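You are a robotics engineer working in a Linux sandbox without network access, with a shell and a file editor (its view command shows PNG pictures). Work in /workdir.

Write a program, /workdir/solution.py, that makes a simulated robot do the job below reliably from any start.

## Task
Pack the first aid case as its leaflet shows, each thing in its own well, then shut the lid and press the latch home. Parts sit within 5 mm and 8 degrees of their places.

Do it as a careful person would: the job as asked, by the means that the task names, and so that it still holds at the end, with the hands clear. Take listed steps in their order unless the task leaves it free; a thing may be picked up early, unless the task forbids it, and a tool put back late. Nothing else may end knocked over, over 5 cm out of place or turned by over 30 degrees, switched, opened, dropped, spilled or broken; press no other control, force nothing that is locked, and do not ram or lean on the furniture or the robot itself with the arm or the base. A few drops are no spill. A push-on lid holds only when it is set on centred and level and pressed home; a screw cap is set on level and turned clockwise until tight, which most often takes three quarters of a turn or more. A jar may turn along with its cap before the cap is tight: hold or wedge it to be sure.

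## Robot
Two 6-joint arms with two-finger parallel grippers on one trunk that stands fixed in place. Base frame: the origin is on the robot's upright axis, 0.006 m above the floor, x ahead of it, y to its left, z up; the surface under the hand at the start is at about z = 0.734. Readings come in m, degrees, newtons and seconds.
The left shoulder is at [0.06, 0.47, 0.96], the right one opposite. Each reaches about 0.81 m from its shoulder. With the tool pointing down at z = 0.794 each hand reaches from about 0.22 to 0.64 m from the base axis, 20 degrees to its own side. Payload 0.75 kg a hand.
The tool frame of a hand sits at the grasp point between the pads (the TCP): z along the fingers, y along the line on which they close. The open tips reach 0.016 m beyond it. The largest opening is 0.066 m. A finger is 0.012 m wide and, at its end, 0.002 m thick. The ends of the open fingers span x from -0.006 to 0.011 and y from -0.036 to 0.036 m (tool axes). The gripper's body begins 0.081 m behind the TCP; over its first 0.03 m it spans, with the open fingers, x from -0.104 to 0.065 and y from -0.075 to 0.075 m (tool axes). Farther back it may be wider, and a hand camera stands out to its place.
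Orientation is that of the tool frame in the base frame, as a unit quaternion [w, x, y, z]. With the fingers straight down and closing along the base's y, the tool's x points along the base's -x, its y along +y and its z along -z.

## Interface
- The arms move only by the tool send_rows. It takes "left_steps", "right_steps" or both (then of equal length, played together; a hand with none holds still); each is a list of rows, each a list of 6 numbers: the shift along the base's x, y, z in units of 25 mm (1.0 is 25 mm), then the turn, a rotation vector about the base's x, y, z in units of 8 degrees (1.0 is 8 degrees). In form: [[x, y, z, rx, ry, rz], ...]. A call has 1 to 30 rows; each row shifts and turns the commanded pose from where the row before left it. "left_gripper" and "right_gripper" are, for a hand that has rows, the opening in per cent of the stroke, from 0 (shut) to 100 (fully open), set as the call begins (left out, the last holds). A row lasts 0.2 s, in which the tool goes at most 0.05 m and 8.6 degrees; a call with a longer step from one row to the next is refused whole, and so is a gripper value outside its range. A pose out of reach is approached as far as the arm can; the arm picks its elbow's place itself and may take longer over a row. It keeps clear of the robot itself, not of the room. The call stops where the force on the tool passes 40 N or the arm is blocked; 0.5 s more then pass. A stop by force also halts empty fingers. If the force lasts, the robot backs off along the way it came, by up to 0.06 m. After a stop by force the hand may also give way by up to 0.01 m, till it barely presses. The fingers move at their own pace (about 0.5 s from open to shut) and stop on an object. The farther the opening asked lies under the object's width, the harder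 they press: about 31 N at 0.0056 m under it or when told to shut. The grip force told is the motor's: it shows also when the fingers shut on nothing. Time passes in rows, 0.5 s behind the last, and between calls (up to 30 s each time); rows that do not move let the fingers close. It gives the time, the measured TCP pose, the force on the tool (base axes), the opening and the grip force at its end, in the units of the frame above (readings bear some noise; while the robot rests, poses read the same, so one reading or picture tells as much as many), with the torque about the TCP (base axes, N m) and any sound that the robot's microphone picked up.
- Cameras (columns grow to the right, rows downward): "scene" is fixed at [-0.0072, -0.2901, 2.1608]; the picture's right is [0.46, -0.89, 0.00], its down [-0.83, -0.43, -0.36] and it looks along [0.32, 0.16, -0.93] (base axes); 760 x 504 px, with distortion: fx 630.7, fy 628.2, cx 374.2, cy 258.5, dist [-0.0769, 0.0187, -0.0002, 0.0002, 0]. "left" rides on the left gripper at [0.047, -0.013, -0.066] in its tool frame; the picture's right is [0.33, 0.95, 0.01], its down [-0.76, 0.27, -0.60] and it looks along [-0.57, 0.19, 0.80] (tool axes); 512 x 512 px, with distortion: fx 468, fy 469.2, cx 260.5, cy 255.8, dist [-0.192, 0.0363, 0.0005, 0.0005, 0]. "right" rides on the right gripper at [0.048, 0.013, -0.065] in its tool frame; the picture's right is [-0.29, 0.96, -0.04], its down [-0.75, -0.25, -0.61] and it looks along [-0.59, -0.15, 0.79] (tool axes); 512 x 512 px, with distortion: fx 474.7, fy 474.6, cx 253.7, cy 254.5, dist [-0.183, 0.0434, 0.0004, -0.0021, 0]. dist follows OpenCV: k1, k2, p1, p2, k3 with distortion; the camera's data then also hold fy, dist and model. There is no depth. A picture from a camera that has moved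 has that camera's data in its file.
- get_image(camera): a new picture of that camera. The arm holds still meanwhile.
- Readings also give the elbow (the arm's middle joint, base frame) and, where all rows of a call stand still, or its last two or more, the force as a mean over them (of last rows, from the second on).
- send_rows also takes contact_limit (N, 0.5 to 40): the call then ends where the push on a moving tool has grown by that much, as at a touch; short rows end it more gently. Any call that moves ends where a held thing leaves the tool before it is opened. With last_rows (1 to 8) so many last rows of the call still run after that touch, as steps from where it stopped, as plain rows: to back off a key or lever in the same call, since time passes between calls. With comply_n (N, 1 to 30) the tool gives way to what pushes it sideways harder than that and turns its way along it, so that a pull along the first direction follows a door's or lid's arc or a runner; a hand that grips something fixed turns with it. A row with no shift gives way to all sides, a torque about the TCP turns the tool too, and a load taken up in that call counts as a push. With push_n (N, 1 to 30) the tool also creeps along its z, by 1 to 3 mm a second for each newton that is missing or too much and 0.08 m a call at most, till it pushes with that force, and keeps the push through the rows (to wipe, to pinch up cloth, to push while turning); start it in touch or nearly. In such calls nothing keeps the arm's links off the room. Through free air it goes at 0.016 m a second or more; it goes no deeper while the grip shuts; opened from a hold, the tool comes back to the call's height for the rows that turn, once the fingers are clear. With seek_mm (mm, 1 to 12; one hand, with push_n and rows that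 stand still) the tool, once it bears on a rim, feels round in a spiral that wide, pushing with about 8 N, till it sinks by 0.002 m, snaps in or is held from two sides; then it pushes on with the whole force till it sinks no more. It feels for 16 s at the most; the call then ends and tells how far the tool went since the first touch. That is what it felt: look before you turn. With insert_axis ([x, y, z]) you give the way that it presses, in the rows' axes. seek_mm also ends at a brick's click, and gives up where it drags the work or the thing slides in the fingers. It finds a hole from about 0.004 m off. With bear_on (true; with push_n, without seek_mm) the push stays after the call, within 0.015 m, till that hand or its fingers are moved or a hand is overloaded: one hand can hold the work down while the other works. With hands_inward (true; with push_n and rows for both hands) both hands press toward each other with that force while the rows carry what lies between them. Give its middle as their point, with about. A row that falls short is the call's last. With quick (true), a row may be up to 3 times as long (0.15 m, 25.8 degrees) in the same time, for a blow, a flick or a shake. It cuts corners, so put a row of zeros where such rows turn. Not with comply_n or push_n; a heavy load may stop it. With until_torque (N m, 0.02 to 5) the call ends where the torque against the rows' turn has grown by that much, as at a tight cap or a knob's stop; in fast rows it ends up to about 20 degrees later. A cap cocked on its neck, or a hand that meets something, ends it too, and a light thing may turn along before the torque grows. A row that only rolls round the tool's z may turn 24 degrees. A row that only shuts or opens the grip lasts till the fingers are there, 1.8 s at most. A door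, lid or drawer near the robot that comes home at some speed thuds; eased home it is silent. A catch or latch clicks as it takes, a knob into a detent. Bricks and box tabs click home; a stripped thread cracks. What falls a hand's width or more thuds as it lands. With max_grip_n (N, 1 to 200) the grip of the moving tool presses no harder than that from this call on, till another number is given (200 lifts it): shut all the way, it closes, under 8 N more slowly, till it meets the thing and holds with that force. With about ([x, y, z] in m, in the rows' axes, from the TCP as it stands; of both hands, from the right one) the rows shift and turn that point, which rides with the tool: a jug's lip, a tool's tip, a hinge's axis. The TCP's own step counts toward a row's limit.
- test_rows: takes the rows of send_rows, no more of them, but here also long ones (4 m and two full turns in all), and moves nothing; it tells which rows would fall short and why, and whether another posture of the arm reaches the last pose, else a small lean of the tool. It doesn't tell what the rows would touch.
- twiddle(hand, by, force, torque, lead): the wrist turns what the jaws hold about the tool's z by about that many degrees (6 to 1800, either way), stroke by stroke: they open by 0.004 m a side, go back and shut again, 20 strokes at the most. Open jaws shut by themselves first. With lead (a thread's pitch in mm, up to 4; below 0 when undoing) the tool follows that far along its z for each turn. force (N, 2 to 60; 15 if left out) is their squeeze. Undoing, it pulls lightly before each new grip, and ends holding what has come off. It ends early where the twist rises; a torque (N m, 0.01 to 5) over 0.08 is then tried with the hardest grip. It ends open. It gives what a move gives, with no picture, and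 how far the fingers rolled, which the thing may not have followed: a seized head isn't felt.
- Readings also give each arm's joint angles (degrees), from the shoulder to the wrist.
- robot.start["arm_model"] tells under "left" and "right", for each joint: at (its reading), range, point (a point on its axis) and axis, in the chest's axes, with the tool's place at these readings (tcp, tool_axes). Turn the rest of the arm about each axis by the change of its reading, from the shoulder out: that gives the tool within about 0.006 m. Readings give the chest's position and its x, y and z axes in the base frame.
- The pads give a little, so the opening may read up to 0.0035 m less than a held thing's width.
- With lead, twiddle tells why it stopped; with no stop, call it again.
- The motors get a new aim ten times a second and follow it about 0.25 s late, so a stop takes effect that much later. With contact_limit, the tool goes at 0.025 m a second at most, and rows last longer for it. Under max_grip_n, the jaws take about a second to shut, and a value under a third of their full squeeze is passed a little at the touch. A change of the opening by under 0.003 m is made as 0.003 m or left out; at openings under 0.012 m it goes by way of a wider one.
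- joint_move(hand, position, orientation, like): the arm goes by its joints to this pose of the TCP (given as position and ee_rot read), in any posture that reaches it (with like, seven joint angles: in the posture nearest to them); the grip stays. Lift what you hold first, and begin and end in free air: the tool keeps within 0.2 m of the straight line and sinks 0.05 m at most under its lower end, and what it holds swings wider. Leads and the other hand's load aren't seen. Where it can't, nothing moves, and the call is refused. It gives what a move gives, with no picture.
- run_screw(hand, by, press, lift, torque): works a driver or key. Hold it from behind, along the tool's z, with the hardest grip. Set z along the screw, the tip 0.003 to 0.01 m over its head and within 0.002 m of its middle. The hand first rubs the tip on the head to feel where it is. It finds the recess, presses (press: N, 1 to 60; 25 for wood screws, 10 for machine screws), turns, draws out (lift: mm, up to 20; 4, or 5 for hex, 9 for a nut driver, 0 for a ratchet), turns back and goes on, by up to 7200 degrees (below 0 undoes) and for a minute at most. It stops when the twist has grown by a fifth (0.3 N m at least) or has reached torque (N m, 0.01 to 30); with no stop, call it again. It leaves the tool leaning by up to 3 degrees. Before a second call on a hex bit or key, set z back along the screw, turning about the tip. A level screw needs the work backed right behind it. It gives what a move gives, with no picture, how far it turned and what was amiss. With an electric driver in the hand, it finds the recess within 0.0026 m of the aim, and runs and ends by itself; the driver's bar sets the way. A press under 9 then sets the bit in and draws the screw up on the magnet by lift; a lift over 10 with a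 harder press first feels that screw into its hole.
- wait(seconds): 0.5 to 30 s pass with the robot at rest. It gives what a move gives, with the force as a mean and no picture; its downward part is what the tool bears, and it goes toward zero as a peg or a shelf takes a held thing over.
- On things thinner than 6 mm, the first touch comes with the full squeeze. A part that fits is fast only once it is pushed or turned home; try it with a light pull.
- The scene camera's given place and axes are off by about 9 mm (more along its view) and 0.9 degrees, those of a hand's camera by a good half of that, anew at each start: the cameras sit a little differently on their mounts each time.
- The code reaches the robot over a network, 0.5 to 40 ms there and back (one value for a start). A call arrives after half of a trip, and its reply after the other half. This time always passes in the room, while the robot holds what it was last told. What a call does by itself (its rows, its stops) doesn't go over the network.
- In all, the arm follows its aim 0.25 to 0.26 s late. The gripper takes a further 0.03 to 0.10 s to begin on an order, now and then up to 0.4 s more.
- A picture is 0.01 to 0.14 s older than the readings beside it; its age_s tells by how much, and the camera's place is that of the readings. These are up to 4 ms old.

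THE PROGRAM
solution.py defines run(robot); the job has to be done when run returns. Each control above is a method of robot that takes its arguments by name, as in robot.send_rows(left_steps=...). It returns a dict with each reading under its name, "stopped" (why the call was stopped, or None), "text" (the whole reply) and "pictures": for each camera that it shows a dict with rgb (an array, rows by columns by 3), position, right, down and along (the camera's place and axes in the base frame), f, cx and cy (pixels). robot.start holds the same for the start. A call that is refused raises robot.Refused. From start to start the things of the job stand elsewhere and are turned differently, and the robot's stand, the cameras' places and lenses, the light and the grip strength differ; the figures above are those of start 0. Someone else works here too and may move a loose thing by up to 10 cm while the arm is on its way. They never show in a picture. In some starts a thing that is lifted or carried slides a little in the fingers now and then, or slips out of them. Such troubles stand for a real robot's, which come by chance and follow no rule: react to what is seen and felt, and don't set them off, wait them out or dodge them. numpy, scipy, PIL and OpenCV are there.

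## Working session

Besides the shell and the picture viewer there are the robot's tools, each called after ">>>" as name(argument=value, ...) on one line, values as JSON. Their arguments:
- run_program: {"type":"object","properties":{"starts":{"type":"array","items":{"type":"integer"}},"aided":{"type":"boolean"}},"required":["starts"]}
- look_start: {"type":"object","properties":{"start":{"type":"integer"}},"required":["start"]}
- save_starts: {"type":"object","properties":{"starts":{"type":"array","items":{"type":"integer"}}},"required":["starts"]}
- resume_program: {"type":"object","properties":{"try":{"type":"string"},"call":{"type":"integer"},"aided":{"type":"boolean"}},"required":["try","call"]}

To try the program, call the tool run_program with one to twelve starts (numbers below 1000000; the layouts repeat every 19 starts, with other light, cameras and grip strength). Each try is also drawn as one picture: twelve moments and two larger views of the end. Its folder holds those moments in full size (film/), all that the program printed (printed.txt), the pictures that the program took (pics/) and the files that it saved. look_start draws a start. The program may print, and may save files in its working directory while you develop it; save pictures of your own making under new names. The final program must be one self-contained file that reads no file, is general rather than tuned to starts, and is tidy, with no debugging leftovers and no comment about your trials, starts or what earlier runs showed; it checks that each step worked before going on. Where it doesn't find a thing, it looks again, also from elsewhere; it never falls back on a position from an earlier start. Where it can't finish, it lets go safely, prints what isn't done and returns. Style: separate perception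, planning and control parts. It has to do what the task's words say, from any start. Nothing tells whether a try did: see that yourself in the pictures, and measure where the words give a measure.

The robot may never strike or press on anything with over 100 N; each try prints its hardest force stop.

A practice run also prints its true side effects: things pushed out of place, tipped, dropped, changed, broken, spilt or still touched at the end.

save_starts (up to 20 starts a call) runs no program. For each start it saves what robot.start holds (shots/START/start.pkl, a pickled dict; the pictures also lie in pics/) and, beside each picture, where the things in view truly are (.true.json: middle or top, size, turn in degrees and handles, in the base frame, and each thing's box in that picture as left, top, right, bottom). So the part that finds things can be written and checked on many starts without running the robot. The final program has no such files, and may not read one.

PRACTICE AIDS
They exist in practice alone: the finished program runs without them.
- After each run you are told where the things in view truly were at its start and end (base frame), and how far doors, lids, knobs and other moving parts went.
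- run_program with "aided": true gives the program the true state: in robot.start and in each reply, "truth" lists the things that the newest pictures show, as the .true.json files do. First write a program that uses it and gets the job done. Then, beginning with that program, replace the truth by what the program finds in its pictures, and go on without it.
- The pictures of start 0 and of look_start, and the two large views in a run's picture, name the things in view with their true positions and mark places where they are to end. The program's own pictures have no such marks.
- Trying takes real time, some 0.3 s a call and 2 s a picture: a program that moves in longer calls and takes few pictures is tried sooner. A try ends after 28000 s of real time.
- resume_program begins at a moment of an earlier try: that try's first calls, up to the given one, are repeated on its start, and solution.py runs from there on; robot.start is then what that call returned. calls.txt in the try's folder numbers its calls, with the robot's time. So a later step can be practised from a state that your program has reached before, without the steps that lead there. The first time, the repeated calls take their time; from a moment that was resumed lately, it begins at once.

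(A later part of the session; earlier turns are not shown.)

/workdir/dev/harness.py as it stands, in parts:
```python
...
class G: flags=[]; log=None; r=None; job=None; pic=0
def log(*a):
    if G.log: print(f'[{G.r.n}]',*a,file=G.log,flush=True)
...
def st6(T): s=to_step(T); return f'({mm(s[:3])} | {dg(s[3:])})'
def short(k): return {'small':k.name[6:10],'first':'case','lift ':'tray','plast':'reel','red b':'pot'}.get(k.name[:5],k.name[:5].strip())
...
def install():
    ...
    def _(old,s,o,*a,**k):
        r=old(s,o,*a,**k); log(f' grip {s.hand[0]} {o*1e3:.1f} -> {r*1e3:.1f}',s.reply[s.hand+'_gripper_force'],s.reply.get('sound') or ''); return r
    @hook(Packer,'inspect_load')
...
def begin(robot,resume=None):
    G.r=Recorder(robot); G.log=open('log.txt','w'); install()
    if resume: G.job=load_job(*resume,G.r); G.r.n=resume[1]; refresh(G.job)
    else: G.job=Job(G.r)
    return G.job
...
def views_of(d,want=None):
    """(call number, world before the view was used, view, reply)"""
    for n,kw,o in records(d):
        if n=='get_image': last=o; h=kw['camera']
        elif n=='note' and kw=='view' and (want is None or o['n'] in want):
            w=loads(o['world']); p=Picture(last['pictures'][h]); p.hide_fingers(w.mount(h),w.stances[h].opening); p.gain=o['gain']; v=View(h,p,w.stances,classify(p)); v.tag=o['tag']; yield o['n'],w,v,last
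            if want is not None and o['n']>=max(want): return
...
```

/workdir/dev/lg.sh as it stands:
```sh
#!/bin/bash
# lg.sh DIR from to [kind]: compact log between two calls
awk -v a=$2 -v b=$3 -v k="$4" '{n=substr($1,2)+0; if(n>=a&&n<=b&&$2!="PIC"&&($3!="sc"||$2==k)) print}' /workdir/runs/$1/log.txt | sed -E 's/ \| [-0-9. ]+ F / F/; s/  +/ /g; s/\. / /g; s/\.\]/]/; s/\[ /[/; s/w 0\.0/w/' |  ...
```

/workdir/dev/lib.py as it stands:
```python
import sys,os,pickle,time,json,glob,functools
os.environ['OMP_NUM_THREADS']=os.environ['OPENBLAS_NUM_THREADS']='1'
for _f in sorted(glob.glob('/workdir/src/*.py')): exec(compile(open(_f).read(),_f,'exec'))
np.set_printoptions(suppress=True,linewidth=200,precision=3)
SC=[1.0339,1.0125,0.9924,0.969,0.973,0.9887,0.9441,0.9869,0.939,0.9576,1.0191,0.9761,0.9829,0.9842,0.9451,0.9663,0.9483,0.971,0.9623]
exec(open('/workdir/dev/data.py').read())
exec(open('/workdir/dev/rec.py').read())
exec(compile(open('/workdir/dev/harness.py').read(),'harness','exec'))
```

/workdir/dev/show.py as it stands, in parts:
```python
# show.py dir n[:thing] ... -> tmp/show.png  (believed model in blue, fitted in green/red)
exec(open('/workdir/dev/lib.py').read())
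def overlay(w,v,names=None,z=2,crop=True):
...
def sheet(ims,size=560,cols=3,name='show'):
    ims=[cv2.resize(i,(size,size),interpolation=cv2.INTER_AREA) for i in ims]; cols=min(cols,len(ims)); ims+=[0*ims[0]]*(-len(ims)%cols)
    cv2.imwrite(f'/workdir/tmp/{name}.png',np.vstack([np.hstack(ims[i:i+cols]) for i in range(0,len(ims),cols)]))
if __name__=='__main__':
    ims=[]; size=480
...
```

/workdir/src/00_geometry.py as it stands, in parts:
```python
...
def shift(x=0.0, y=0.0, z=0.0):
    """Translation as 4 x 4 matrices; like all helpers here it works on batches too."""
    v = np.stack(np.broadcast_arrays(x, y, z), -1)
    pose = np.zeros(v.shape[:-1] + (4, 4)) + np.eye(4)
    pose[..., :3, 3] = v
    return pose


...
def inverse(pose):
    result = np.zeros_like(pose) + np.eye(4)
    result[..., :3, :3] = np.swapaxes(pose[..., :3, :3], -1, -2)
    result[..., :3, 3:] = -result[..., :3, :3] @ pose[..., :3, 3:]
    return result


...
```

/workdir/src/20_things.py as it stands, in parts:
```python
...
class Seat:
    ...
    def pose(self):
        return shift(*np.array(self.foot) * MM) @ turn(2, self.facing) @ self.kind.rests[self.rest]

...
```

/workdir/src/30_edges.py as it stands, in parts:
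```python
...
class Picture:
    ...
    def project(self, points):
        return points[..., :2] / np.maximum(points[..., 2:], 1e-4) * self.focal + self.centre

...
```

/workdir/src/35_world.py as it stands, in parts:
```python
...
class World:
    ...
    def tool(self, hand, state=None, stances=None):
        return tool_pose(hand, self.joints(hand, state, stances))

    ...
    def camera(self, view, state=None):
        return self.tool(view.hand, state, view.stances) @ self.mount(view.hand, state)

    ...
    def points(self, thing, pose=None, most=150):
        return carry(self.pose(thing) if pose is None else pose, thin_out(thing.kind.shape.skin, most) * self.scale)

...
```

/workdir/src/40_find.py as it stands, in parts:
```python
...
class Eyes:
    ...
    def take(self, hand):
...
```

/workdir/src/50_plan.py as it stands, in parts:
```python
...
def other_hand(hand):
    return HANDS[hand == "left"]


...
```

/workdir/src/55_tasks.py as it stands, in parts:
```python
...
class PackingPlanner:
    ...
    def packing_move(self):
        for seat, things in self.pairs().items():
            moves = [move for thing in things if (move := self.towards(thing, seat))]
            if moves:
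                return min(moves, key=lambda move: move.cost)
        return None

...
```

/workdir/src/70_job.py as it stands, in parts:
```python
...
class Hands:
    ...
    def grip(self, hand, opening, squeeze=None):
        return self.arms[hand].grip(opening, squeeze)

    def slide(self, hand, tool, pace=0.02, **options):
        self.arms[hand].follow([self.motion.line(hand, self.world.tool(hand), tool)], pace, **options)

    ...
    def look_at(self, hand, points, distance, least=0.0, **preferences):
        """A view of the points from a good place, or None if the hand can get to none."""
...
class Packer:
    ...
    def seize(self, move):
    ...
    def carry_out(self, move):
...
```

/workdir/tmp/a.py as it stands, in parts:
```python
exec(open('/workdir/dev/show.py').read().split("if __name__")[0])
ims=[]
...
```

```bash
cd /workdir; sed -n 1,30p src/15_robot.py; cat > solution.py <<'EOF'
exec(open('/workdir/dev/lib.py').read())
def run(robot):
    job=begin(robot,('034_start198',466)); w=job.world; H=job.hands; P=job.packer
    try:
        m=job.planner.packing_move(); h,t=m.hand,m.thing; o=other_hand(h); print(st6(m.grip))
        P.pinch=lambda *a:m.width
        P.seize(m); T=w.tool(h)
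        H.look_at(o,w.points(t),.16,slant=(55,85),effort=.02,rises=(0,.04))
        def rd(tag):
            r=[G.r.wait(seconds=.5) for _ in range(6)]; v=P.eyes.take(o); print(G.r.n,tag,[round(x[h+'_width']*1e3,1) for x in r[::5]],round(np.mean([x[h+'_gripper_force'] for x in r]),2),[k['centre'] for k in G.r.truth if 'short' in k['name']])
        x=H.grip(h,.028); rd('pre')
        for i in range(5):
            a=x-.0033; x=H.grip(h,a,20); rd(f'{a*1e3:.1f}')
        H.grip(h,0,3); rd('3N'); H.grip(h,0,8); rd('8N')
        H.slide(h,shift(z=.03)@T,.012); rd('up'); H.slide(h,T,.01); H.grip(h,.06); rd('open'); G.r.wait(seconds=20); rd('later')
    except Exception as e: print(repr(e)[:100]); log(traceback.format_exc())
EOF
```

```text
HANDS = ("left", "right")
SHOULDER = {"left": np.array([0.06, 0.47, 0.96]), "right": np.array([0.06, -0.47, 0.96])}
MIRROR = {"left": np.array([-1, 1, 1, -1, 1, -1]), "right": np.ones(6)}
ELBOW, FOREARM, WRIST = (0.05955, 0.0, 0.3), 0.3, 0.1998
LOWEST = np.array([-100, -70, 27, -160, 11, -171]) * DEG
HIGHEST = np.array([100, 69.3, 165, 160, 122, 171]) * DEG
AXES = (2, 1, 1, 2, 1, 2)
MASSES = ((1, 0.80, (0.012, 0, 0.207)), (2, 0.79, (0, 0, 0.106)), (3, 0.32, (0, 0, -0.049)),
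          (4, 0.41, (0.01, 0, 0.047)), (5, 0.72, (-0.01, 0, -0.1)))  # link, kg, centre
STROKE = 0.066
PAD = np.array([2.5, 0, 6]) * MM  # the middle of the pads in the tool frame
TIP = np.array([2.5, 0, 16]) * MM  # between the fingertips
DOWN = np.diag([-1.0, 1, -1, 1])
# Cross-sections of a finger: tool z, half its width, its inner and outer face from the pad.
FINGER = np.array([(-72, 20, 6, 28), (-52, 20, 6, 28), (-45, 29, 5, 28), (-35, 23, 4, 25),
                   (-20, 17, 3, 18), (0, 10, 1, 8), (16, 5, 0, 2)])
PALM = (Shape().block((-21, 21), (-75, 75), (-97, -72)).block((-31, 31), (-75, 75), (-104, -90))
        .block((-32, 32), (-36, 36), (-215, -97)).block((-106, -25), (-22, 22), (-135, -96))
        .block((25, 66), (-28, 28), (-115, -88)))
LIMBS = {1: Shape().block((-45, 100), (-60, 60), (0, 345)), 2: Shape().block((-42, 42), (-48, 48), (-40, 330))}


def link_frames(hand, q):
    """The frames of the six links at joint angles q; the last one is the tool's."""
    before = (SHOULDER[hand], (0, 0, 0), ELBOW, (0, 0, FOREARM), (0, 0, 0), (0, 0, WRIST))
    frames = [np.eye(4)]
    for joint, (offset, axis) in enumerate(zip(before, AXES)):
        frames.append(frames[-1] @ shift(*offset) @ turn(axis, q[..., joint]))
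    return np.stack(frames[1:], -3)
```

>>> resume_program(try="034_start198", call=466, aided=true)

```text
start 198: the program ran to its end; ended at 1201 s after 98 calls; force stops 0; side effects: none; picture: runs/035_start198/film.png
truly, at the start (base frame, m): first aid case middle [0.524, 0.003, 0.788], turned -30.0 degrees; white dressing carton middle [0.44, -0.376, 0.759], turned -61.0 degrees; purple lozenge carton middle [0.565, -0.389, 0.766], turned 99.0 degrees; yellow plaster carton middle [0.342, 0.222, 0.779], turned -1.0 degrees; small saline bottle middle [0.574, 0.33, 0.798], turned -157.0 degrees; small antiseptic bottle middle [0.419, 0.555, 0.798], turned 23.0 degrees; red balm pot middle [0.67, 0.206, 0.764], turned -114.0 degrees; long crepe bandage middle [0.478, 0.252, 0.756]; long crepe bandage middle [0.276, 0.437, 0.756]; long crepe bandage middle [0.401, 0.339, 0.756]; lift out tray middle [0.411, -0.217, 0.756], turned -62.0 degrees; short crepe bandage middle [0.54, -0.272, 0.754]; plaster tape reel middle [0.309, -0.148, 0.755], turned 52.0 degrees; plaster tape reel middle [0.573, 0.231, 0.755], turned 13.0 degrees; green latch middle [0.597, 0.129, 0.995], turned to 70.0 degrees (shut 0.0, open 80.0); case lid middle [0.59, 0.117, 0.901], turned to 110.0 degrees (shut 0.0, open 110.0)
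truly, at the end (base frame, m): first aid case middle [0.444, 0.001, 0.788], turned -19.0 degrees; white dressing carton middle [0.362, 0.027, 0.764], turned 161.0 degrees; yellow plaster carton middle [0.494, -0.018, 0.784], turned 161.0 degrees; small saline bottle middle [0.547, 0.001, 0.803], turned -82.0 degrees; small antiseptic bottle middle [0.522, -0.069, 0.803], turned 78.0 degrees; long crepe bandage middle [0.442, -0.052, 0.794]; long crepe bandage middle [0.458, -0.006, 0.793]; long crepe bandage middle [0.474, 0.039, 0.793]; lift out tray middle [0.38, 0.02, 0.816], turned -19.0 degrees; short crepe bandage middle [0.541, -0.272, 0.754]; plaster tape reel middle [0.309, -0.148, 0.755], turned 52.0 degrees; plaster tape reel middle [0.573, 0.231, 0.755], turned 13.0 degrees; first aid case leaflet middle [0.776, -0.315, 0.88], turned -80.0 degrees; green latch middle [0.492, 0.139, 0.995], turned to 70.0 degrees (shut 0.0, open 80.0); green case handle middle [0.491, 0.131, 0.875], turned to 0.0 degrees (shut 0.0, open 90.0); case lid middle [0.488, 0.127, 0.901], turned to 110.0 degrees (shut 0.0, open 110.0)
truly, parts that move: green latch turns from 0 (shut) to 80 (open) degrees: 70 at the start, 70 to 70 on the way, 70 at the end; case lid turns from 0 (shut) to 110 (open) degrees: 110 at the start, 110 to 110 on the way, 110 at the end; green case handle turns from 0 (shut) to 90 (open) degrees: 0 at the start, 0 to 0 on the way, 0 at the end
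(-5.3 0.0 3.1 | 0.0 97.5 -0.0)
483 pre [27.5, 27.5] 0.05 [[0.54, -0.272, 0.754]]
491 24.2 [24.7, 24.7] 0.07 [[0.54, -0.272, 0.754]]
499 21.4 [21.8, 21.8] 0.08 [[0.54, -0.271, 0.754]]
507 18.5 [19.0, 19.0] 0.08 [[0.54, -0.271, 0.754]]
515 15.7 [13.8, 13.9] 0.5 [[0.54, -0.27, 0.754]]
523 10.1 [9.5, 9.5] 3.12 [[0.54, -0.271, 0.754]]
531 3N [9.5, 9.5] 3.1 [[0.54, -0.271, 0.754]]
539 8N [7.0, 7.0] 8.85 [[0.54, -0.271, 0.754]]
547 up [7.0, 7.0] 8.97 [[0.542, -0.271, 0.785]]
556 open [60.4, 60.4] 0.08 [[0.541, -0.272, 0.754]]
564 later [60.4, 60.4] 0.07 [[0.541, -0.272, 0.754]]
```

```bash
cd /workdir; cat > dev/crop.py <<'EOF'
# crop.py DIR kind [from] [radius mm] : crops of all views around a thing -> tmp/show.png
exec(open('/workdir/dev/show.py').read().split("if __name__")[0])
d,k=sys.argv[1:3]; a,b=[int(x) for x in (sys.argv[3] if len(sys.argv)>3 else '0-9999').split('-')]; R=float(sys.argv[4]) if len(sys.argv)>4 else 45; S=int(sys.argv[5]) if len(sys.argv)>5 else 280; ims=[]
for n,w,v,o in views_of(d,range(a,b+1)):
    t=[t for t in w.things if short(t.kind)==k]; t=[x for x in t if x.holder in HANDS] or t
    if not t: continue
    p=(inverse(w.camera(v))@w.pose(t[0]))[:3,3]; c=v.picture.project(p[None])[0]; r=int(min(470*R*1e-3/abs(p[2]),300))
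    im=cv2.getRectSubPix(np.clip(v.picture.raw*v.picture.gain,0,255).astype(np.uint8)[...,::-1].copy(),(2*r,2*r),tuple(np.clip(c,0,512))); im=cv2.resize(im,(S,S),interpolation=cv2.INTER_CUBIC); cv2.putText(im,f'{n} {v.hand[0]}',(5,15),0,.5,(0,0,255)); ims.append(im)
sheet(ims,S,4)
EOF
python dev/crop.py 035_start198 short 470-600
```

```text
(no output)
```

View /workdir/tmp/show.png

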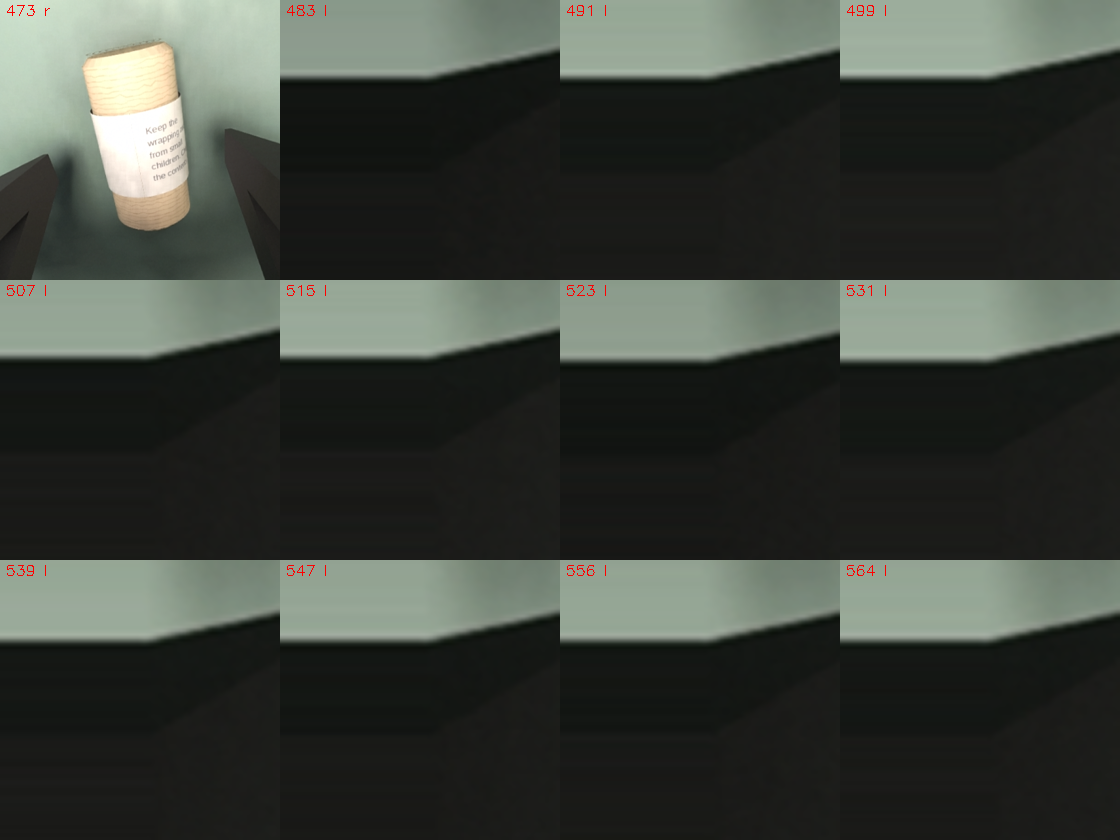

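```bash
cd /workdir; cat > solution.py <<'EOF'
exec(open('/workdir/dev/lib.py').read())
def run(robot):
    job=begin(robot,('034_start198',466)); w=job.world; H=job.hands; P=job.packer
    try:
        m=job.planner.packing_move(); h,t=m.hand,m.thing; o=other_hand(h); print(st6(m.grip))
        def pinch(h,k,wd):
            x=H.grip(h,0,2); print('w',x); return x
        P.pinch=pinch; G.thing=t
        P.carry_out(m)
        for i in range(2): H.look_at(h,w.points(t),.14,slant=(0,50),unlike=[w.tool(h)[:3,3]-.1*w.tool(h)[:3,2]])
    except Exception as e: print(repr(e)[:100]); log(traceback.format_exc())
    print([k for k in G.r.truth if 'short' in k['name']])
EOF
```

```text
(no output)
```

>>> resume_program(try="034_start198", call=466, aided=true)

```text
start 198: the program crashed; ended at 1078 s after 0 calls; force stops 0; side effects: none; picture: runs/036_start198/film.png
truly, at the start (base frame, m): first aid case middle [0.524, 0.003, 0.788], turned -30.0 degrees; white dressing carton middle [0.44, -0.376, 0.759], turned -61.0 degrees; purple lozenge carton middle [0.565, -0.389, 0.766], turned 99.0 degrees; yellow plaster carton middle [0.342, 0.222, 0.779], turned -1.0 degrees; small saline bottle middle [0.574, 0.33, 0.798], turned -157.0 degrees; small antiseptic bottle middle [0.419, 0.555, 0.798], turned 23.0 degrees; red balm pot middle [0.67, 0.206, 0.764], turned -114.0 degrees; long crepe bandage middle [0.478, 0.252, 0.756]; long crepe bandage middle [0.276, 0.437, 0.756]; long crepe bandage middle [0.401, 0.339, 0.756]; lift out tray middle [0.411, -0.217, 0.756], turned -62.0 degrees; short crepe bandage middle [0.54, -0.272, 0.754]; plaster tape reel middle [0.309, -0.148, 0.755], turned 52.0 degrees; plaster tape reel middle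 [0.573, 0.231, 0.755], turned 13.0 degrees; green latch middle [0.597, 0.129, 0.995], turned to 70.0 degrees (shut 0.0, open 80.0); case lid middle [0.59, 0.117, 0.901], turned to 110.0 degrees (shut 0.0, open 110.0)
truly, at the end (base frame, m): first aid case middle [0.444, 0.001, 0.788], turned -19.0 degrees; white dressing carton middle [0.362, 0.027, 0.764], turned 161.0 degrees; yellow plaster carton middle [0.494, -0.018, 0.784], turned 161.0 degrees; small saline bottle middle [0.547, 0.001, 0.803], turned -82.0 degrees; small antiseptic bottle middle [0.522, -0.069, 0.803], turned 78.0 degrees; long crepe bandage middle [0.442, -0.052, 0.794]; long crepe bandage middle [0.458, -0.006, 0.793]; long crepe bandage middle [0.474, 0.039, 0.793]; lift out tray middle [0.38, 0.02, 0.816], turned -19.0 degrees; short crepe bandage middle [0.54, -0.272, 0.754]; plaster tape reel middle [0.309, -0.148, 0.755], turned 52.0 degrees; plaster tape reel middle [0.573, 0.231, 0.755], turned 13.0 degrees; green latch middle [0.492, 0.139, 0.995], turned to 70.0 degrees (shut 0.0, open 80.0); case lid middle [0.488, 0.127, 0.901], turned to 110.0 degrees (shut 0.0, open 110.0); green case handle middle [0.491, 0.131, 0.875], turned to 0.0 degrees (shut 0.0, open 90.0)
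truly, parts that move: green latch turns from 0 (shut) to 80 (open) degrees: 70 at the start, 70 to 70 on the way, 70 at the end; case lid turns from 0 (shut) to 110 (open) degrees: 110 at the start, 110 to 110 on the way, 110 at the end; green case handle turns from 0 (shut) to 90 (open) degrees: 0 at the start, 0 to 0 on the way, 0 at the end
(-5.3 0.0 3.1 | 0.0 97.5 -0.0)
AttributeError("Can't get local object 'run.<locals>.pinch'")
Traceback (most recent call last):
  File "solution.py", line 12, in run
    print([k for k in G.r.truth if 'short' in k['name']])
                      ^^^^^^^^^
TypeError: 'NoneType' object is not iterable
```

```bash
cd /workdir; python dev/crop.py 036_start198 short 470-600; dev/lg.sh 036_start198 474 600 short
```

```text
Traceback (most recent call last):
  File "/workdir/dev/crop.py", line 9, in <module>
    sheet(ims,S,4)
    ~~~~~^^^^^^^^^
  File "<string>", line 18, in sheet
IndexError: list index out of range
```

View /workdir/tmp/show.png

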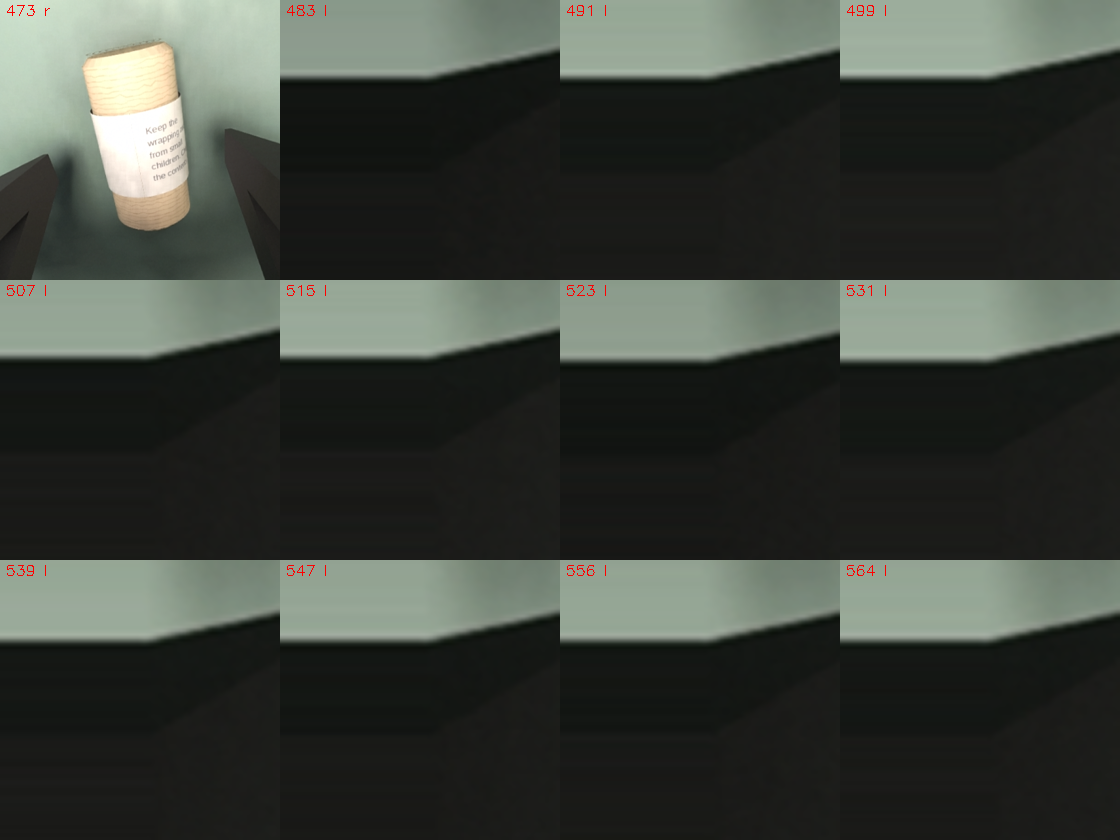

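```bash
cd /workdir; sed -i 's/def pinch(h,k,wd)/def pinch(s,h,k,wd)/; s/P.pinch=pinch/Packer.pinch=pinch/' solution.py
```

```text
(no output)
```

>>> resume_program(try="034_start198", call=466, aided=true)

```text
start 198: the program ran to its end; ended at 1153 s after 39 calls; force stops 0; side effects: none; picture: runs/037_start198/film.png
truly, at the start (base frame, m): first aid case middle [0.524, 0.003, 0.788], turned -30.0 degrees; white dressing carton middle [0.44, -0.376, 0.759], turned -61.0 degrees; purple lozenge carton middle [0.565, -0.389, 0.766], turned 99.0 degrees; yellow plaster carton middle [0.342, 0.222, 0.779], turned -1.0 degrees; small saline bottle middle [0.574, 0.33, 0.798], turned -157.0 degrees; small antiseptic bottle middle [0.419, 0.555, 0.798], turned 23.0 degrees; red balm pot middle [0.67, 0.206, 0.764], turned -114.0 degrees; long crepe bandage middle [0.478, 0.252, 0.756]; long crepe bandage middle [0.276, 0.437, 0.756]; long crepe bandage middle [0.401, 0.339, 0.756]; lift out tray middle [0.411, -0.217, 0.756], turned -62.0 degrees; short crepe bandage middle [0.54, -0.272, 0.754]; plaster tape reel middle [0.309, -0.148, 0.755], turned 52.0 degrees; plaster tape reel middle [0.573, 0.231, 0.755], turned 13.0 degrees; green latch middle [0.597, 0.129, 0.995], turned to 70.0 degrees (shut 0.0, open 80.0); case lid middle [0.59, 0.117, 0.901], turned to 110.0 degrees (shut 0.0, open 110.0)
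truly, at the end (base frame, m): first aid case middle [0.444, 0.001, 0.788], turned -19.0 degrees; white dressing carton middle [0.362, 0.027, 0.764], turned 161.0 degrees; yellow plaster carton middle [0.494, -0.018, 0.784], turned 161.0 degrees; small saline bottle middle [0.547, 0.001, 0.803], turned -82.0 degrees; small antiseptic bottle middle [0.522, -0.069, 0.803], turned 78.0 degrees; long crepe bandage middle [0.442, -0.052, 0.794]; long crepe bandage middle [0.458, -0.006, 0.793]; long crepe bandage middle [0.474, 0.039, 0.793]; lift out tray middle [0.38, 0.02, 0.816], turned -19.0 degrees; short crepe bandage middle [0.412, 0.008, 0.818]; plaster tape reel middle [0.309, -0.148, 0.755], turned 52.0 degrees; plaster tape reel middle [0.573, 0.231, 0.755], turned 13.0 degrees; case lid middle [0.488, 0.127, 0.901], turned to 110.0 degrees (shut 0.0, open 110.0); green case handle middle [0.491, 0.131, 0.875], turned to 0.0 degrees (shut 0.0, open 90.0); green latch middle [0.492, 0.139, 0.995], turned to 70.0 degrees (shut 0.0, open 80.0)
truly, parts that move: green latch turns from 0 (shut) to 80 (open) degrees: 70 at the start, 70 to 70 on the way, 70 at the end; case lid turns from 0 (shut) to 110 (open) degrees: 110 at the start, 110 to 110 on the way, 110 at the end; green case handle turns from 0 (shut) to 90 (open) degrees: 0 at the start, 0 to 0 on the way, 0 at the end
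(-5.3 0.0 3.1 | 0.0 97.5 -0.0)
w 0.0119
[{'name': 'short crepe bandage', 'centre': [0.412, 0.008, 0.818], 'corners': [[0.391, -0.012, 0.818], [0.413, -0.021, 0.818], [0.433, 0.028, 0.826], [0.411, 0.037, 0.825]], 'top_z': 0.831}]
```

```bash
cd /workdir; python dev/crop.py 037_start198 short 470-600; dev/lg.sh 037_start198 474 600 short
```

```text
[474] move r settle by 0.8 2.8 -22.5 miss 2.0 0.1 1.4 F[-10 -4 4] w496 
[475] move r settle by -2.0 -0.1 -1.4 miss -0.3 -0.1 -0.1 F[11 3 -1] w496 
[476] grip r 0.0 -> 11.9 1.5 
[477] move r withdraw by 0.0 0.0 30.0 miss 1.4 0.3 1.5 F[-2 -0 -7] w088 
[478] short sc 0.33 col 0.78 sh 0.51 n 83 sur 1.3
[478] load shift (0.6 1.3 1.2 | 0.5 0.5 -2.0)
[479] move r place by -128.9 276.7 80.6 miss -0.5 0.6 -0.1 F[-11 -14 -0] w088 
[480] short sc 0.38 col 0.80 sh 0.40 n 71 sur 2.7
[480] load shift (0.0 0.9 -0.4 | 0.3 0.2 -0.8)
[480] witness shift 0.0 0.0 0.0 | 0.0 0.0 0.0
[481] move r place by 0.8 1.6 -14.6 miss 0.5 1.0 2.6 F[-1 -2 4] w088 
[482] move r place by -0.4 -0.9 -8.9 miss -0.9 -0.9 -2.0 F[2 4 5] w088 
[483] short sc 0.39 col 0.80 sh 0.39 n 69 sur 3.6
[483] load shift (0.2 0.9 -0.1 | 0.3 -0.2 0.4)
[486] short sc 0.36 col 0.96 sh 0.57 n 120 sur 0.2
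[486] witness shift -0.0 0.0 -0.2 | -0.5 0.1 0.1
[487] move r settle by 0.2 0.8 2.0 miss -0.5 0.1 -0.1 F[8 11 -3] w088 
[488] move r lower by 0.5 -0.1 -10.2 miss 0.4 0.0 -0.2 F[3 3 3] w088 
[489] short sc 0.40 col 0.81 sh 0.39 n 68 sur 1.5
[489] load shift (0.3 -0.3 -0.4 | -0.1 -0.2 0.2)
[489] release at -0.1 0.3 18.7 0.6 tilt 6.9
[490] grip r 24.0 -> 23.6 0.2 
[491] move r let_go by 0.0 0.0 10.0 miss 0.1 1.0 1.8 F[3 5 -5] w238 
[492] grip r 39.0 -> 38.8 0.2 
[495] move r let_go by -1.6 -2.6 24.8 miss -0.3 -0.2 -0.1 F[-1 -1 -7] w388 
[496] move r withdraw by -1.3 -2.1 19.8 miss 0.8 0.2 0.3 F[0 0 -7] w388 
[497] grip r 66.0 -> 65.8 0.1 
[499] suppose 1 0.25 1.6 4.0 -2.3 0.1
[499] suppose 1 0.38 2.6 2.9 14.6 3.9
[501] suppose 2 0.32 -0.6 -0.8 -0.7 2.5
[501] suppose 2 0.32 3.4 -0.0 7.6 2.3
[501] short sc 0.38 col 0.86 sh 0.99 n 118 sur 0.6
[501] DONE short r seat c13 [1.0 -0.5 -0.3 / 0.3] TRUE short -3,-1,0/9! ''
```

View /workdir/tmp/show.png

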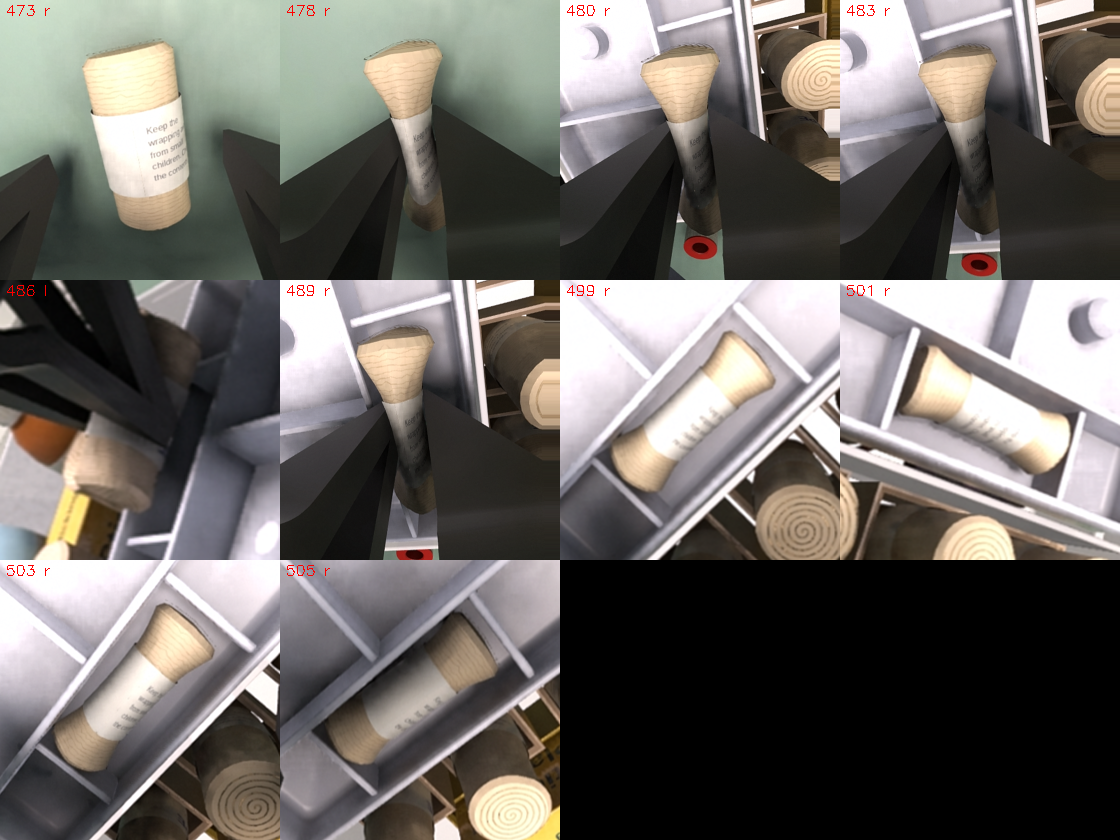

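```bash
cd /workdir; sed -n 1,275p src/40_find.py
```

```text
# The tints that each colour takes: chroma and its spread, first when pale or shaded, then when full.
PALETTE = np.array([[(-0.09, -0.09, 0.030), (-0.12, -0.13, 0.040)], [(-0.02, -0.06, 0.035), (0.03, 0.07, 0.045)],
                    [(0.14, -0.11, 0.045), (0.11, -0.24, 0.050)], [(0.07, -0.45, 0.070), (0.16, -1.70, 0.120)],
                    [(0.04, 0.22, 0.060), (0.45, 0.80, 0.150)], [(-0.19, 0.01, 0.045), (-0.40, 0.25, 0.110)],
                    [(0.28, -0.28, 0.070), (0.55, -0.80, 0.150)], [(0.45, -0.03, 0.100), (1.30, -0.10, 0.200)],
                    [(-0.35, -0.24, 0.070), (-1.20, -0.60, 0.180)]], np.float32)
IS_TABLE, IS_WHITE, IS_BEIGE, IS_YELLOW, IS_PURPLE, IS_BLUE, IS_BROWN, IS_RED, IS_GREEN, IN_VIEW = range(10)


def palette_odds(tints):
    start, run = PALETTE[:, 0].T, (PALETTE[:, 1] - PALETTE[:, 0]).T
    red, blue = (tints[..., k, None] - start[k] for k in (0, 1))
    part = np.clip((red * run[0] + blue * run[1]) / (run[0] ** 2 + run[1] ** 2), 0, 1)
    return np.exp(-0.5 * ((red - part * run[0]) ** 2 + (blue - part * run[1]) ** 2) / (start[2] + part * run[2]) ** 2)


def classify(picture):
    """For every second pixel, how well it passes for each colour of the palette (0 to 255)."""
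    rgb, valid = picture.gain * cv2.blur(picture.raw, (3, 3))[::2, ::2], picture.valid[::2, ::2]
    light = np.log(rgb.max(-1) + 15)
    light -= np.percentile(light[valid], 50) if valid.any() else 0
    odds = palette_odds(chroma(rgb))
    odds /= np.maximum(odds.max(-1, keepdims=True), 0.03)
    odds[..., IS_WHITE] *= np.clip(2 * light + 2.3, 0, 1)
    return (255 * valid[..., None] * np.dstack([odds, valid])).astype(np.uint8)


def on_plane(camera, rays, height):
    """Where a camera's rays meet a level plane."""
    rays = rays @ camera[:3, :3].T
    return camera[:3, 3] + rays * (height - camera[2, 3]) / np.minimum(rays[..., 2:], -1e-3)


def climb(score, guesses, vary, rounds, random, families=1):
    """Improves the best guesses by ever smaller random changes; gives them with their scores."""
    for size in np.geomspace(1, 0.12, rounds):
        brood = np.concatenate([guesses[None], vary(guesses, size * random.normal(size=(400 // families, len(guesses), 6)))])
        scores = score(brood.reshape((-1,) + guesses.shape[1:])).reshape(brood.shape[:2])
        guesses = brood[scores.argmax(0), np.arange(len(guesses))]
    return guesses, scores.max(0)


class Pattern:
    """Points on a shape with their colours, and points just around it that should lack them."""

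    def __init__(self, kind, random):
        shape, rows = kind.shape, []
        for way in unit(random.normal(size=(150, 3)) + 2.5 * Z * (kind in (CASE, TRAY))):
            eye = shape.middle + way
            rays = shape.middle + random.uniform(-1, 1, (30, 3)) * shape.half - eye
            depth, normal, colour = shape.cast(eye, rays)
            rows.append(np.c_[eye + depth[:, None] * rays, normal, colour][np.isfinite(depth)])
        rows = np.vstack(rows)
        colours = palette_odds(chroma(rows[:, 6:])).argmax(1)
        share = np.bincount(colours)[colours] ** -0.7
        picks = random.choice(len(rows), 200 if kind is CASE else 90, False, share / share.sum())
        self.points, self.normals, self.colours = rows[picks, :3], rows[picks, 3:6], colours[picks]
        ways = unit(random.normal(size=(600, 3)))
        height = shape.skin[:500] @ ways.T
        outermost = (height > height.max(0) - 1.5 * MM) * random.uniform(size=height.shape)
        picks = np.flatnonzero(outermost.any(1))[:90]
        self.ways = ways[outermost[picks].argmax(1)]
        self.halo, self.contrast = shape.skin[picks] + 5 * MM * self.ways, 0.1 if kind is CASE else 0.6
        self.own = {IS_GREEN} if kind is LATCH else set(self.colours)

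    def score(self, view, camera, poses, scale):
        """How well a picture bears out each of the poses."""
        poses = scaled(inverse(camera) @ poses, 1 / scale).astype(np.float32)
        towards = unit(inverse(poses)[:, :3, 3])
        u, v = view.cells(carry(poses, self.points.astype(np.float32)))
        facing, agreement = np.maximum(towards @ self.normals.T, 0), view.classes[v, u, self.colours]
        telling = np.maximum(agreement, view.classes[v, u, IN_VIEW]).clip(80)
        inside = (facing * agreement).sum(1) / ((facing * telling).sum(1) + 1e-9)
        u, v = view.cells(carry(poses, self.halo.astype(np.float32)))
        grazing = np.exp(-(towards @ self.ways.T / 0.3) ** 2)
        outside = np.max([view.classes[v, u, colour] for colour in self.own], 0) / 255
        return inside - self.contrast * (grazing * outside).sum(1) / (grazing.sum(1) + 1e-9)


class Eyes:
    """Takes pictures with the hands' cameras and checks in them what the world believes."""

    def __init__(self, robot, world):
        self.robot, self.world = robot, world
        self.tints = {hand: np.zeros((100, 100)) for hand in HANDS}
        self.gains = {hand: np.ones(3, np.float32) for hand in HANDS}

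    def take(self, hand):
        world = self.world
        picture = Picture(self.robot.get_image(camera=hand)["pictures"][hand])
        picture.hide_fingers(world.mount(hand), world.stances[hand].opening)
        picture.gain = self.gains[hand]
        view = View(hand, picture, world.stances)
        if world.camera(view)[2, 3] > world.table + 0.33:
            self._balance(view)
        view.classes = classify(picture)
        return view

    def _balance(self, view):
        """Set the camera's colour gains so that the commonest tint on the table is the table's."""
        picture, camera = view.picture, self.world.camera(view)
        pixels = np.argwhere(picture.valid[::8, ::8])[:, ::-1] * 8
        spots = on_plane(camera, picture.rays(pixels), self.world.table)
        bare = trace(self.world.solids(camera), picture.rays(pixels), Z)[2] < 0
        u, v = pixels[bare & (np.abs(spots[:, 0] - 0.43) < 0.17) & (np.abs(spots[:, 1] + 0.1) < 0.45)].T
        self.tints[view.hand] += np.histogram2d(*chroma(cv2.blur(picture.rgb, (7, 7))[v, u]).T, 100, [(-0.6, 0.4)] * 2)[0]
        counts = cv2.GaussianBlur(self.tints[view.hand], (0, 0), 2.5)
        if counts.sum() > 300:
            tint = np.array(np.unravel_index(counts.argmax(), counts.shape)) / 100 - 0.595
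            self.gains[view.hand][[0, 2]] = np.exp(1.1 * (chroma(TABLE) - tint))

    def likeness(self, view, thing, pose):
        """The share of a thing, posed so in the camera, that is in view, and how well its colours agree."""
        shape, picture = thing.kind.shape, view.picture
        grid = np.mgrid[-0.9:1:0.3, -0.9:1:0.3, -0.9:1:0.3].reshape(3, -1).T
        points = carry(pose, shape.middle + grid * shape.half)
        rays = points / np.maximum(points[:, 2:], 1e-3)
        depth, _, colour = shape.cast(inverse(pose)[:3, 3], rays @ pose[:3, :3])
        others = self.world.solids(self.world.camera(view), [thing], view.stances)
        seen = (depth < trace(others, rays, Z)[0]) & picture.shows(picture.project(points))
        u, v = view.cells(points[seen])
        agreement = view.classes[v, u, palette_odds(chroma(colour[seen])).argmax(1)] / 255
        rgb = picture.raw[2 * v, 2 * u]
        telling = np.where((rgb.min(-1) > 170) | (rgb.max(-1) < 80), np.maximum(agreement, 0.2), 1)  # glare and deep shade
        return seen.sum() / max(np.isfinite(depth).sum(), 1), agreement.sum() / max(telling.sum(), 1)

    def examine(self, view, thing):
        """The match of a thing in a view, or None if too little of it is in sight."""
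        if self.likeness(view, thing, self.world.seen_from(view, thing))[0] < 0.06:
            return None
        match = self.world.match(view, thing)
        if match is None or match.count < 25:
            return None
        match.share, match.colour = self.likeness(view, thing, match.pose)
        if thing.kind.soft and match.colour > 0.75:  # a dent takes some of its edges away
            match.score += 0.4 * np.clip(0.5 - match.score, 0, match.score)
        return match

    def confirm(self, view, thing):
        """Whether the view shows the thing where it is believed to be; None if it can't tell."""
        match = self.examine(view, thing)
        if match is None:
            return None
        mark = match.score * np.clip(match.colour / 0.6, 0.58, 1)
        if mark > (0.2 if thing.holder in HANDS else 0.28) and match.surprise < 7:
            self.world.absorb(view, thing, match)
            return True
        return False if match.share > 0.3 else None

    def certain(self, view, thing):
        """Like `confirm`, but for a thing that may not be there at all."""
        match = self.examine(view, thing)
        if match is None or match.share < 0.6 or match.score < thing.kind.proof or match.score * match.colour < 0.22:
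            return False
        self.world.absorb(view, thing, match)
        return True

    def suppose(self, views, thing, pose, spread):
        """How well the views show a thing near a pose in its holder, and where they put it there."""
        world = self.world
        with world.supposing():
            world.put(thing, world.pose(thing.holder) @ pose, spread, thing.holder)
            marks = []
            for view in views + views[:-1]:
                world.forget_drift(view.hand)
                self.confirm(view, thing.holder)
                match = self.examine(view, thing)
                marks.append(match.score * min(match.colour / 0.7, 1) ** 2 if match else 0)
                if match:
                    world.absorb(view, thing, match)
            return np.mean(marks[-len(views):]), inverse(world.pose(thing.holder)) @ world.pose(thing)

    def in_sight(self, view, points):
        camera, world = self.world.camera(view), self.world
        local = carry(inverse(camera), points) / world.scale
        solids = world.solids(camera, (), view.stances)
        solids += [(shape, scaled(inverse(camera) @ pose, 1 / world.scale)) for shape, pose in world.covers()]
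        clear = trace(solids, local / np.maximum(local[:, 2:], 1e-3), Z)[0] > local[:, 2] - 0.01
        return clear & view.picture.shows(view.picture.project(local)) & (local[:, 2] < 0.85)


class Finder:
    """Looks for the table, the leaflet and the things in views, without knowing where they are."""

    def __init__(self, world, eyes):
        self.world, self.eyes = world, eyes
        self.random = np.random.default_rng(0)
        self.patterns = {kind: Pattern(kind, self.random) for kind in [CASE, *(seat.kind for seat in SEATS), LATCH]}

    def _bare(self, views, points):
        """How surely the views show the bare table at each point; 0.4 where none can tell."""
        world, total, count = self.world, 0.04, 0.1
        hiding = [(CASE_BULK, world.within(CASE, np.eye(4)))] + world.covers()
        for view in views:
            camera, shown = inverse(world.camera(view)), view.picture.valid[::2, ::2].astype(np.uint8)
            for shape, pose in hiding:
                outline = np.column_stack(view.cells(carry(camera @ pose, shape.skin * world.scale)))
                cv2.fillConvexPoly(shown, cv2.convexHull(outline.astype(np.int32)), 0)
            u, v = view.cells(carry(camera, points))
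            bare = (view.classes[v, u, IS_TABLE] > 200) & (view.classes[v, u, IS_WHITE] < 80)
            total, count = total + bare * shown[v, u], count + shown[v, u]
        return total / count

    def desk(self, views):
        """Fits the table's outline: bare table just inside it and none just outside."""
        run = np.linspace(-1, 1, 25)
        border = np.vstack([np.c_[run, 0 * run + k][:, ::order] for k in (-1, 1) for order in (1, -1)])
        rings = [border * (DESK + k * MM) for k in (-70, -35, -12, 12, 35, 70)]
        points, signs = np.pad(np.vstack(rings), ((0, 0), (0, 1))) + self.world.table * Z, np.repeat([1, -1], 300)

        def score(poses):
            return self._bare(views, carry(poses, points)) @ signs

        self.world.desk = climb(score, shift(0.57, -0.12)[None], lambda poses, noise: poses @ to_pose(noise * doubt(30, 80, 0, 0, 0, 4)),
                                9, self.random)[0][0]

    def leaflet(self, views):
        """Fits the board by its place, turn and width: it hides the table, which shows all round it."""
        world = self.world
        along, up = np.linspace(-0.5, 0.5, 15), np.linspace(0, 0.35, 8)
        border = np.r_[np.c_[0 * along, along], np.c_[up, 0 * up + 0.5], np.c_[up, 0 * up - 0.5]]
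        outward = np.repeat([(-1, 0), (0, 1), (0, -1)], (15, 8, 8), 0)
        rings = np.pad([border + k * outward for k in (-0.12, -0.05, -0.015, 0.015, 0.05, 0.12)], ((0, 0), (0, 0), (0, 1)))

        def pose(guesses):
            return shift(guesses[..., 0], guesses[..., 1], world.table + 4 * MM) @ turn(2, guesses[..., 2]) @ LEAFLET_LEAN

        def score(guesses):
            points = carry(pose(guesses), rings.reshape(-1, 3) * guesses[:, 3, None, None])
            return self._bare(views, points) @ np.repeat([-1, 1], 3 * len(border)) - ((guesses[:, 3] - 0.42) / 0.03) ** 2

        guesses = self.random.uniform([0.45, -0.75, -0.4, 0.42], [0.85, 0.45, 0.4, 0.42], (2500, 4))
        guesses = guesses[np.argsort(-score(guesses))[:4]]
        guesses, scores = climb(score, guesses, lambda g, noise: g + noise[..., :4] * [0.015, 0.025, 0.08, 0.02], 8, self.random, 4)
        best = guesses[scores.argmax()]
        world.leaflet = leaflet_shape(best[3] + 0.012), pose(best)

    def _use_up(self, views, placed):
        """Strike from the views the colours that these shapes, with their poses and scales, account for."""
        for view in views:
            camera = inverse(self.world.camera(view))
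            for shape, pose, scale in placed:
                pose = scaled(camera @ pose, 1 / scale)
                u, v = view.cells(carry(pose, shape.skin))
                cells = np.mgrid[u.min():u.max():2, v.min():v.max():2].reshape(2, -1).T
                depth, _, colour = shape.cast(inverse(pose)[:3, 3], view.picture.rays(2 * cells) @ pose[:3, :3])
                (u, v), colour = cells[np.isfinite(depth)].T, colour[np.isfinite(depth)]
                used = np.zeros_like(view.classes)
                used[v, u, palette_odds(chroma(colour)).argmax(1)] = used[v, u, IN_VIEW] = 1
                view.classes[cv2.dilate(used, np.ones((3, 3))) > 0] = 0

    def _candidates(self, kind, views, tumbled):
        """The most promising poses of a kind, by its colours alone."""
        world, pattern, random = self.world, self.patterns[kind], self.random
        cameras = [world.camera(view) for view in views]
        key = np.bincount(pattern.colours, np.where(pattern.colours == IS_WHITE, 0.01, 1 + 9 * (pattern.colours == IS_YELLOW))).argmax()
        rests = scaled(np.array(kind.rests), world.scale)
        seeds = [np.zeros((0, 4, 4))]
        for view, camera in zip(views, cameras):
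            cells = np.argwhere(view.classes[..., key] > 150)[:, ::-1]
            spots = carry(inverse(world.desk), on_plane(camera, view.picture.rays(2 * cells), world.table + 0.05))
            cells = cells[np.all(np.abs(spots[:, :2]) < DESK, 1)]
            if len(cells) < 12:
                continue
            count = 1500
            poses = turn(2, random.uniform(0, 2 * np.pi, count)) @ rests[random.integers(-len(rests), len(rests), count).clip(0)]
            poses[:, 2, 3] += world.table
            if tumbled:
                poses = shift(z=random.uniform(0, 0.1, count)) @ poses @ to_pose(random.normal(size=(count, 6)) * doubt(0, 0, 0, 20, 20, 20))
            marks = carry(poses, random.choice(pattern.points[pattern.colours == key], (count, 1)) * world.scale)[:, 0]
            poses[:, :3, 3] += on_plane(camera, view.picture.rays(2 * random.choice(cells, count)), marks[:, 2:]) - marks
            seeds.append(poses[np.argsort(-pattern.score(view, camera, poses, world.scale))[:100]])

        def score(poses):
            scores = [pattern.score(view, camera, poses, world.scale) for view, camera in zip(views, cameras)]
```

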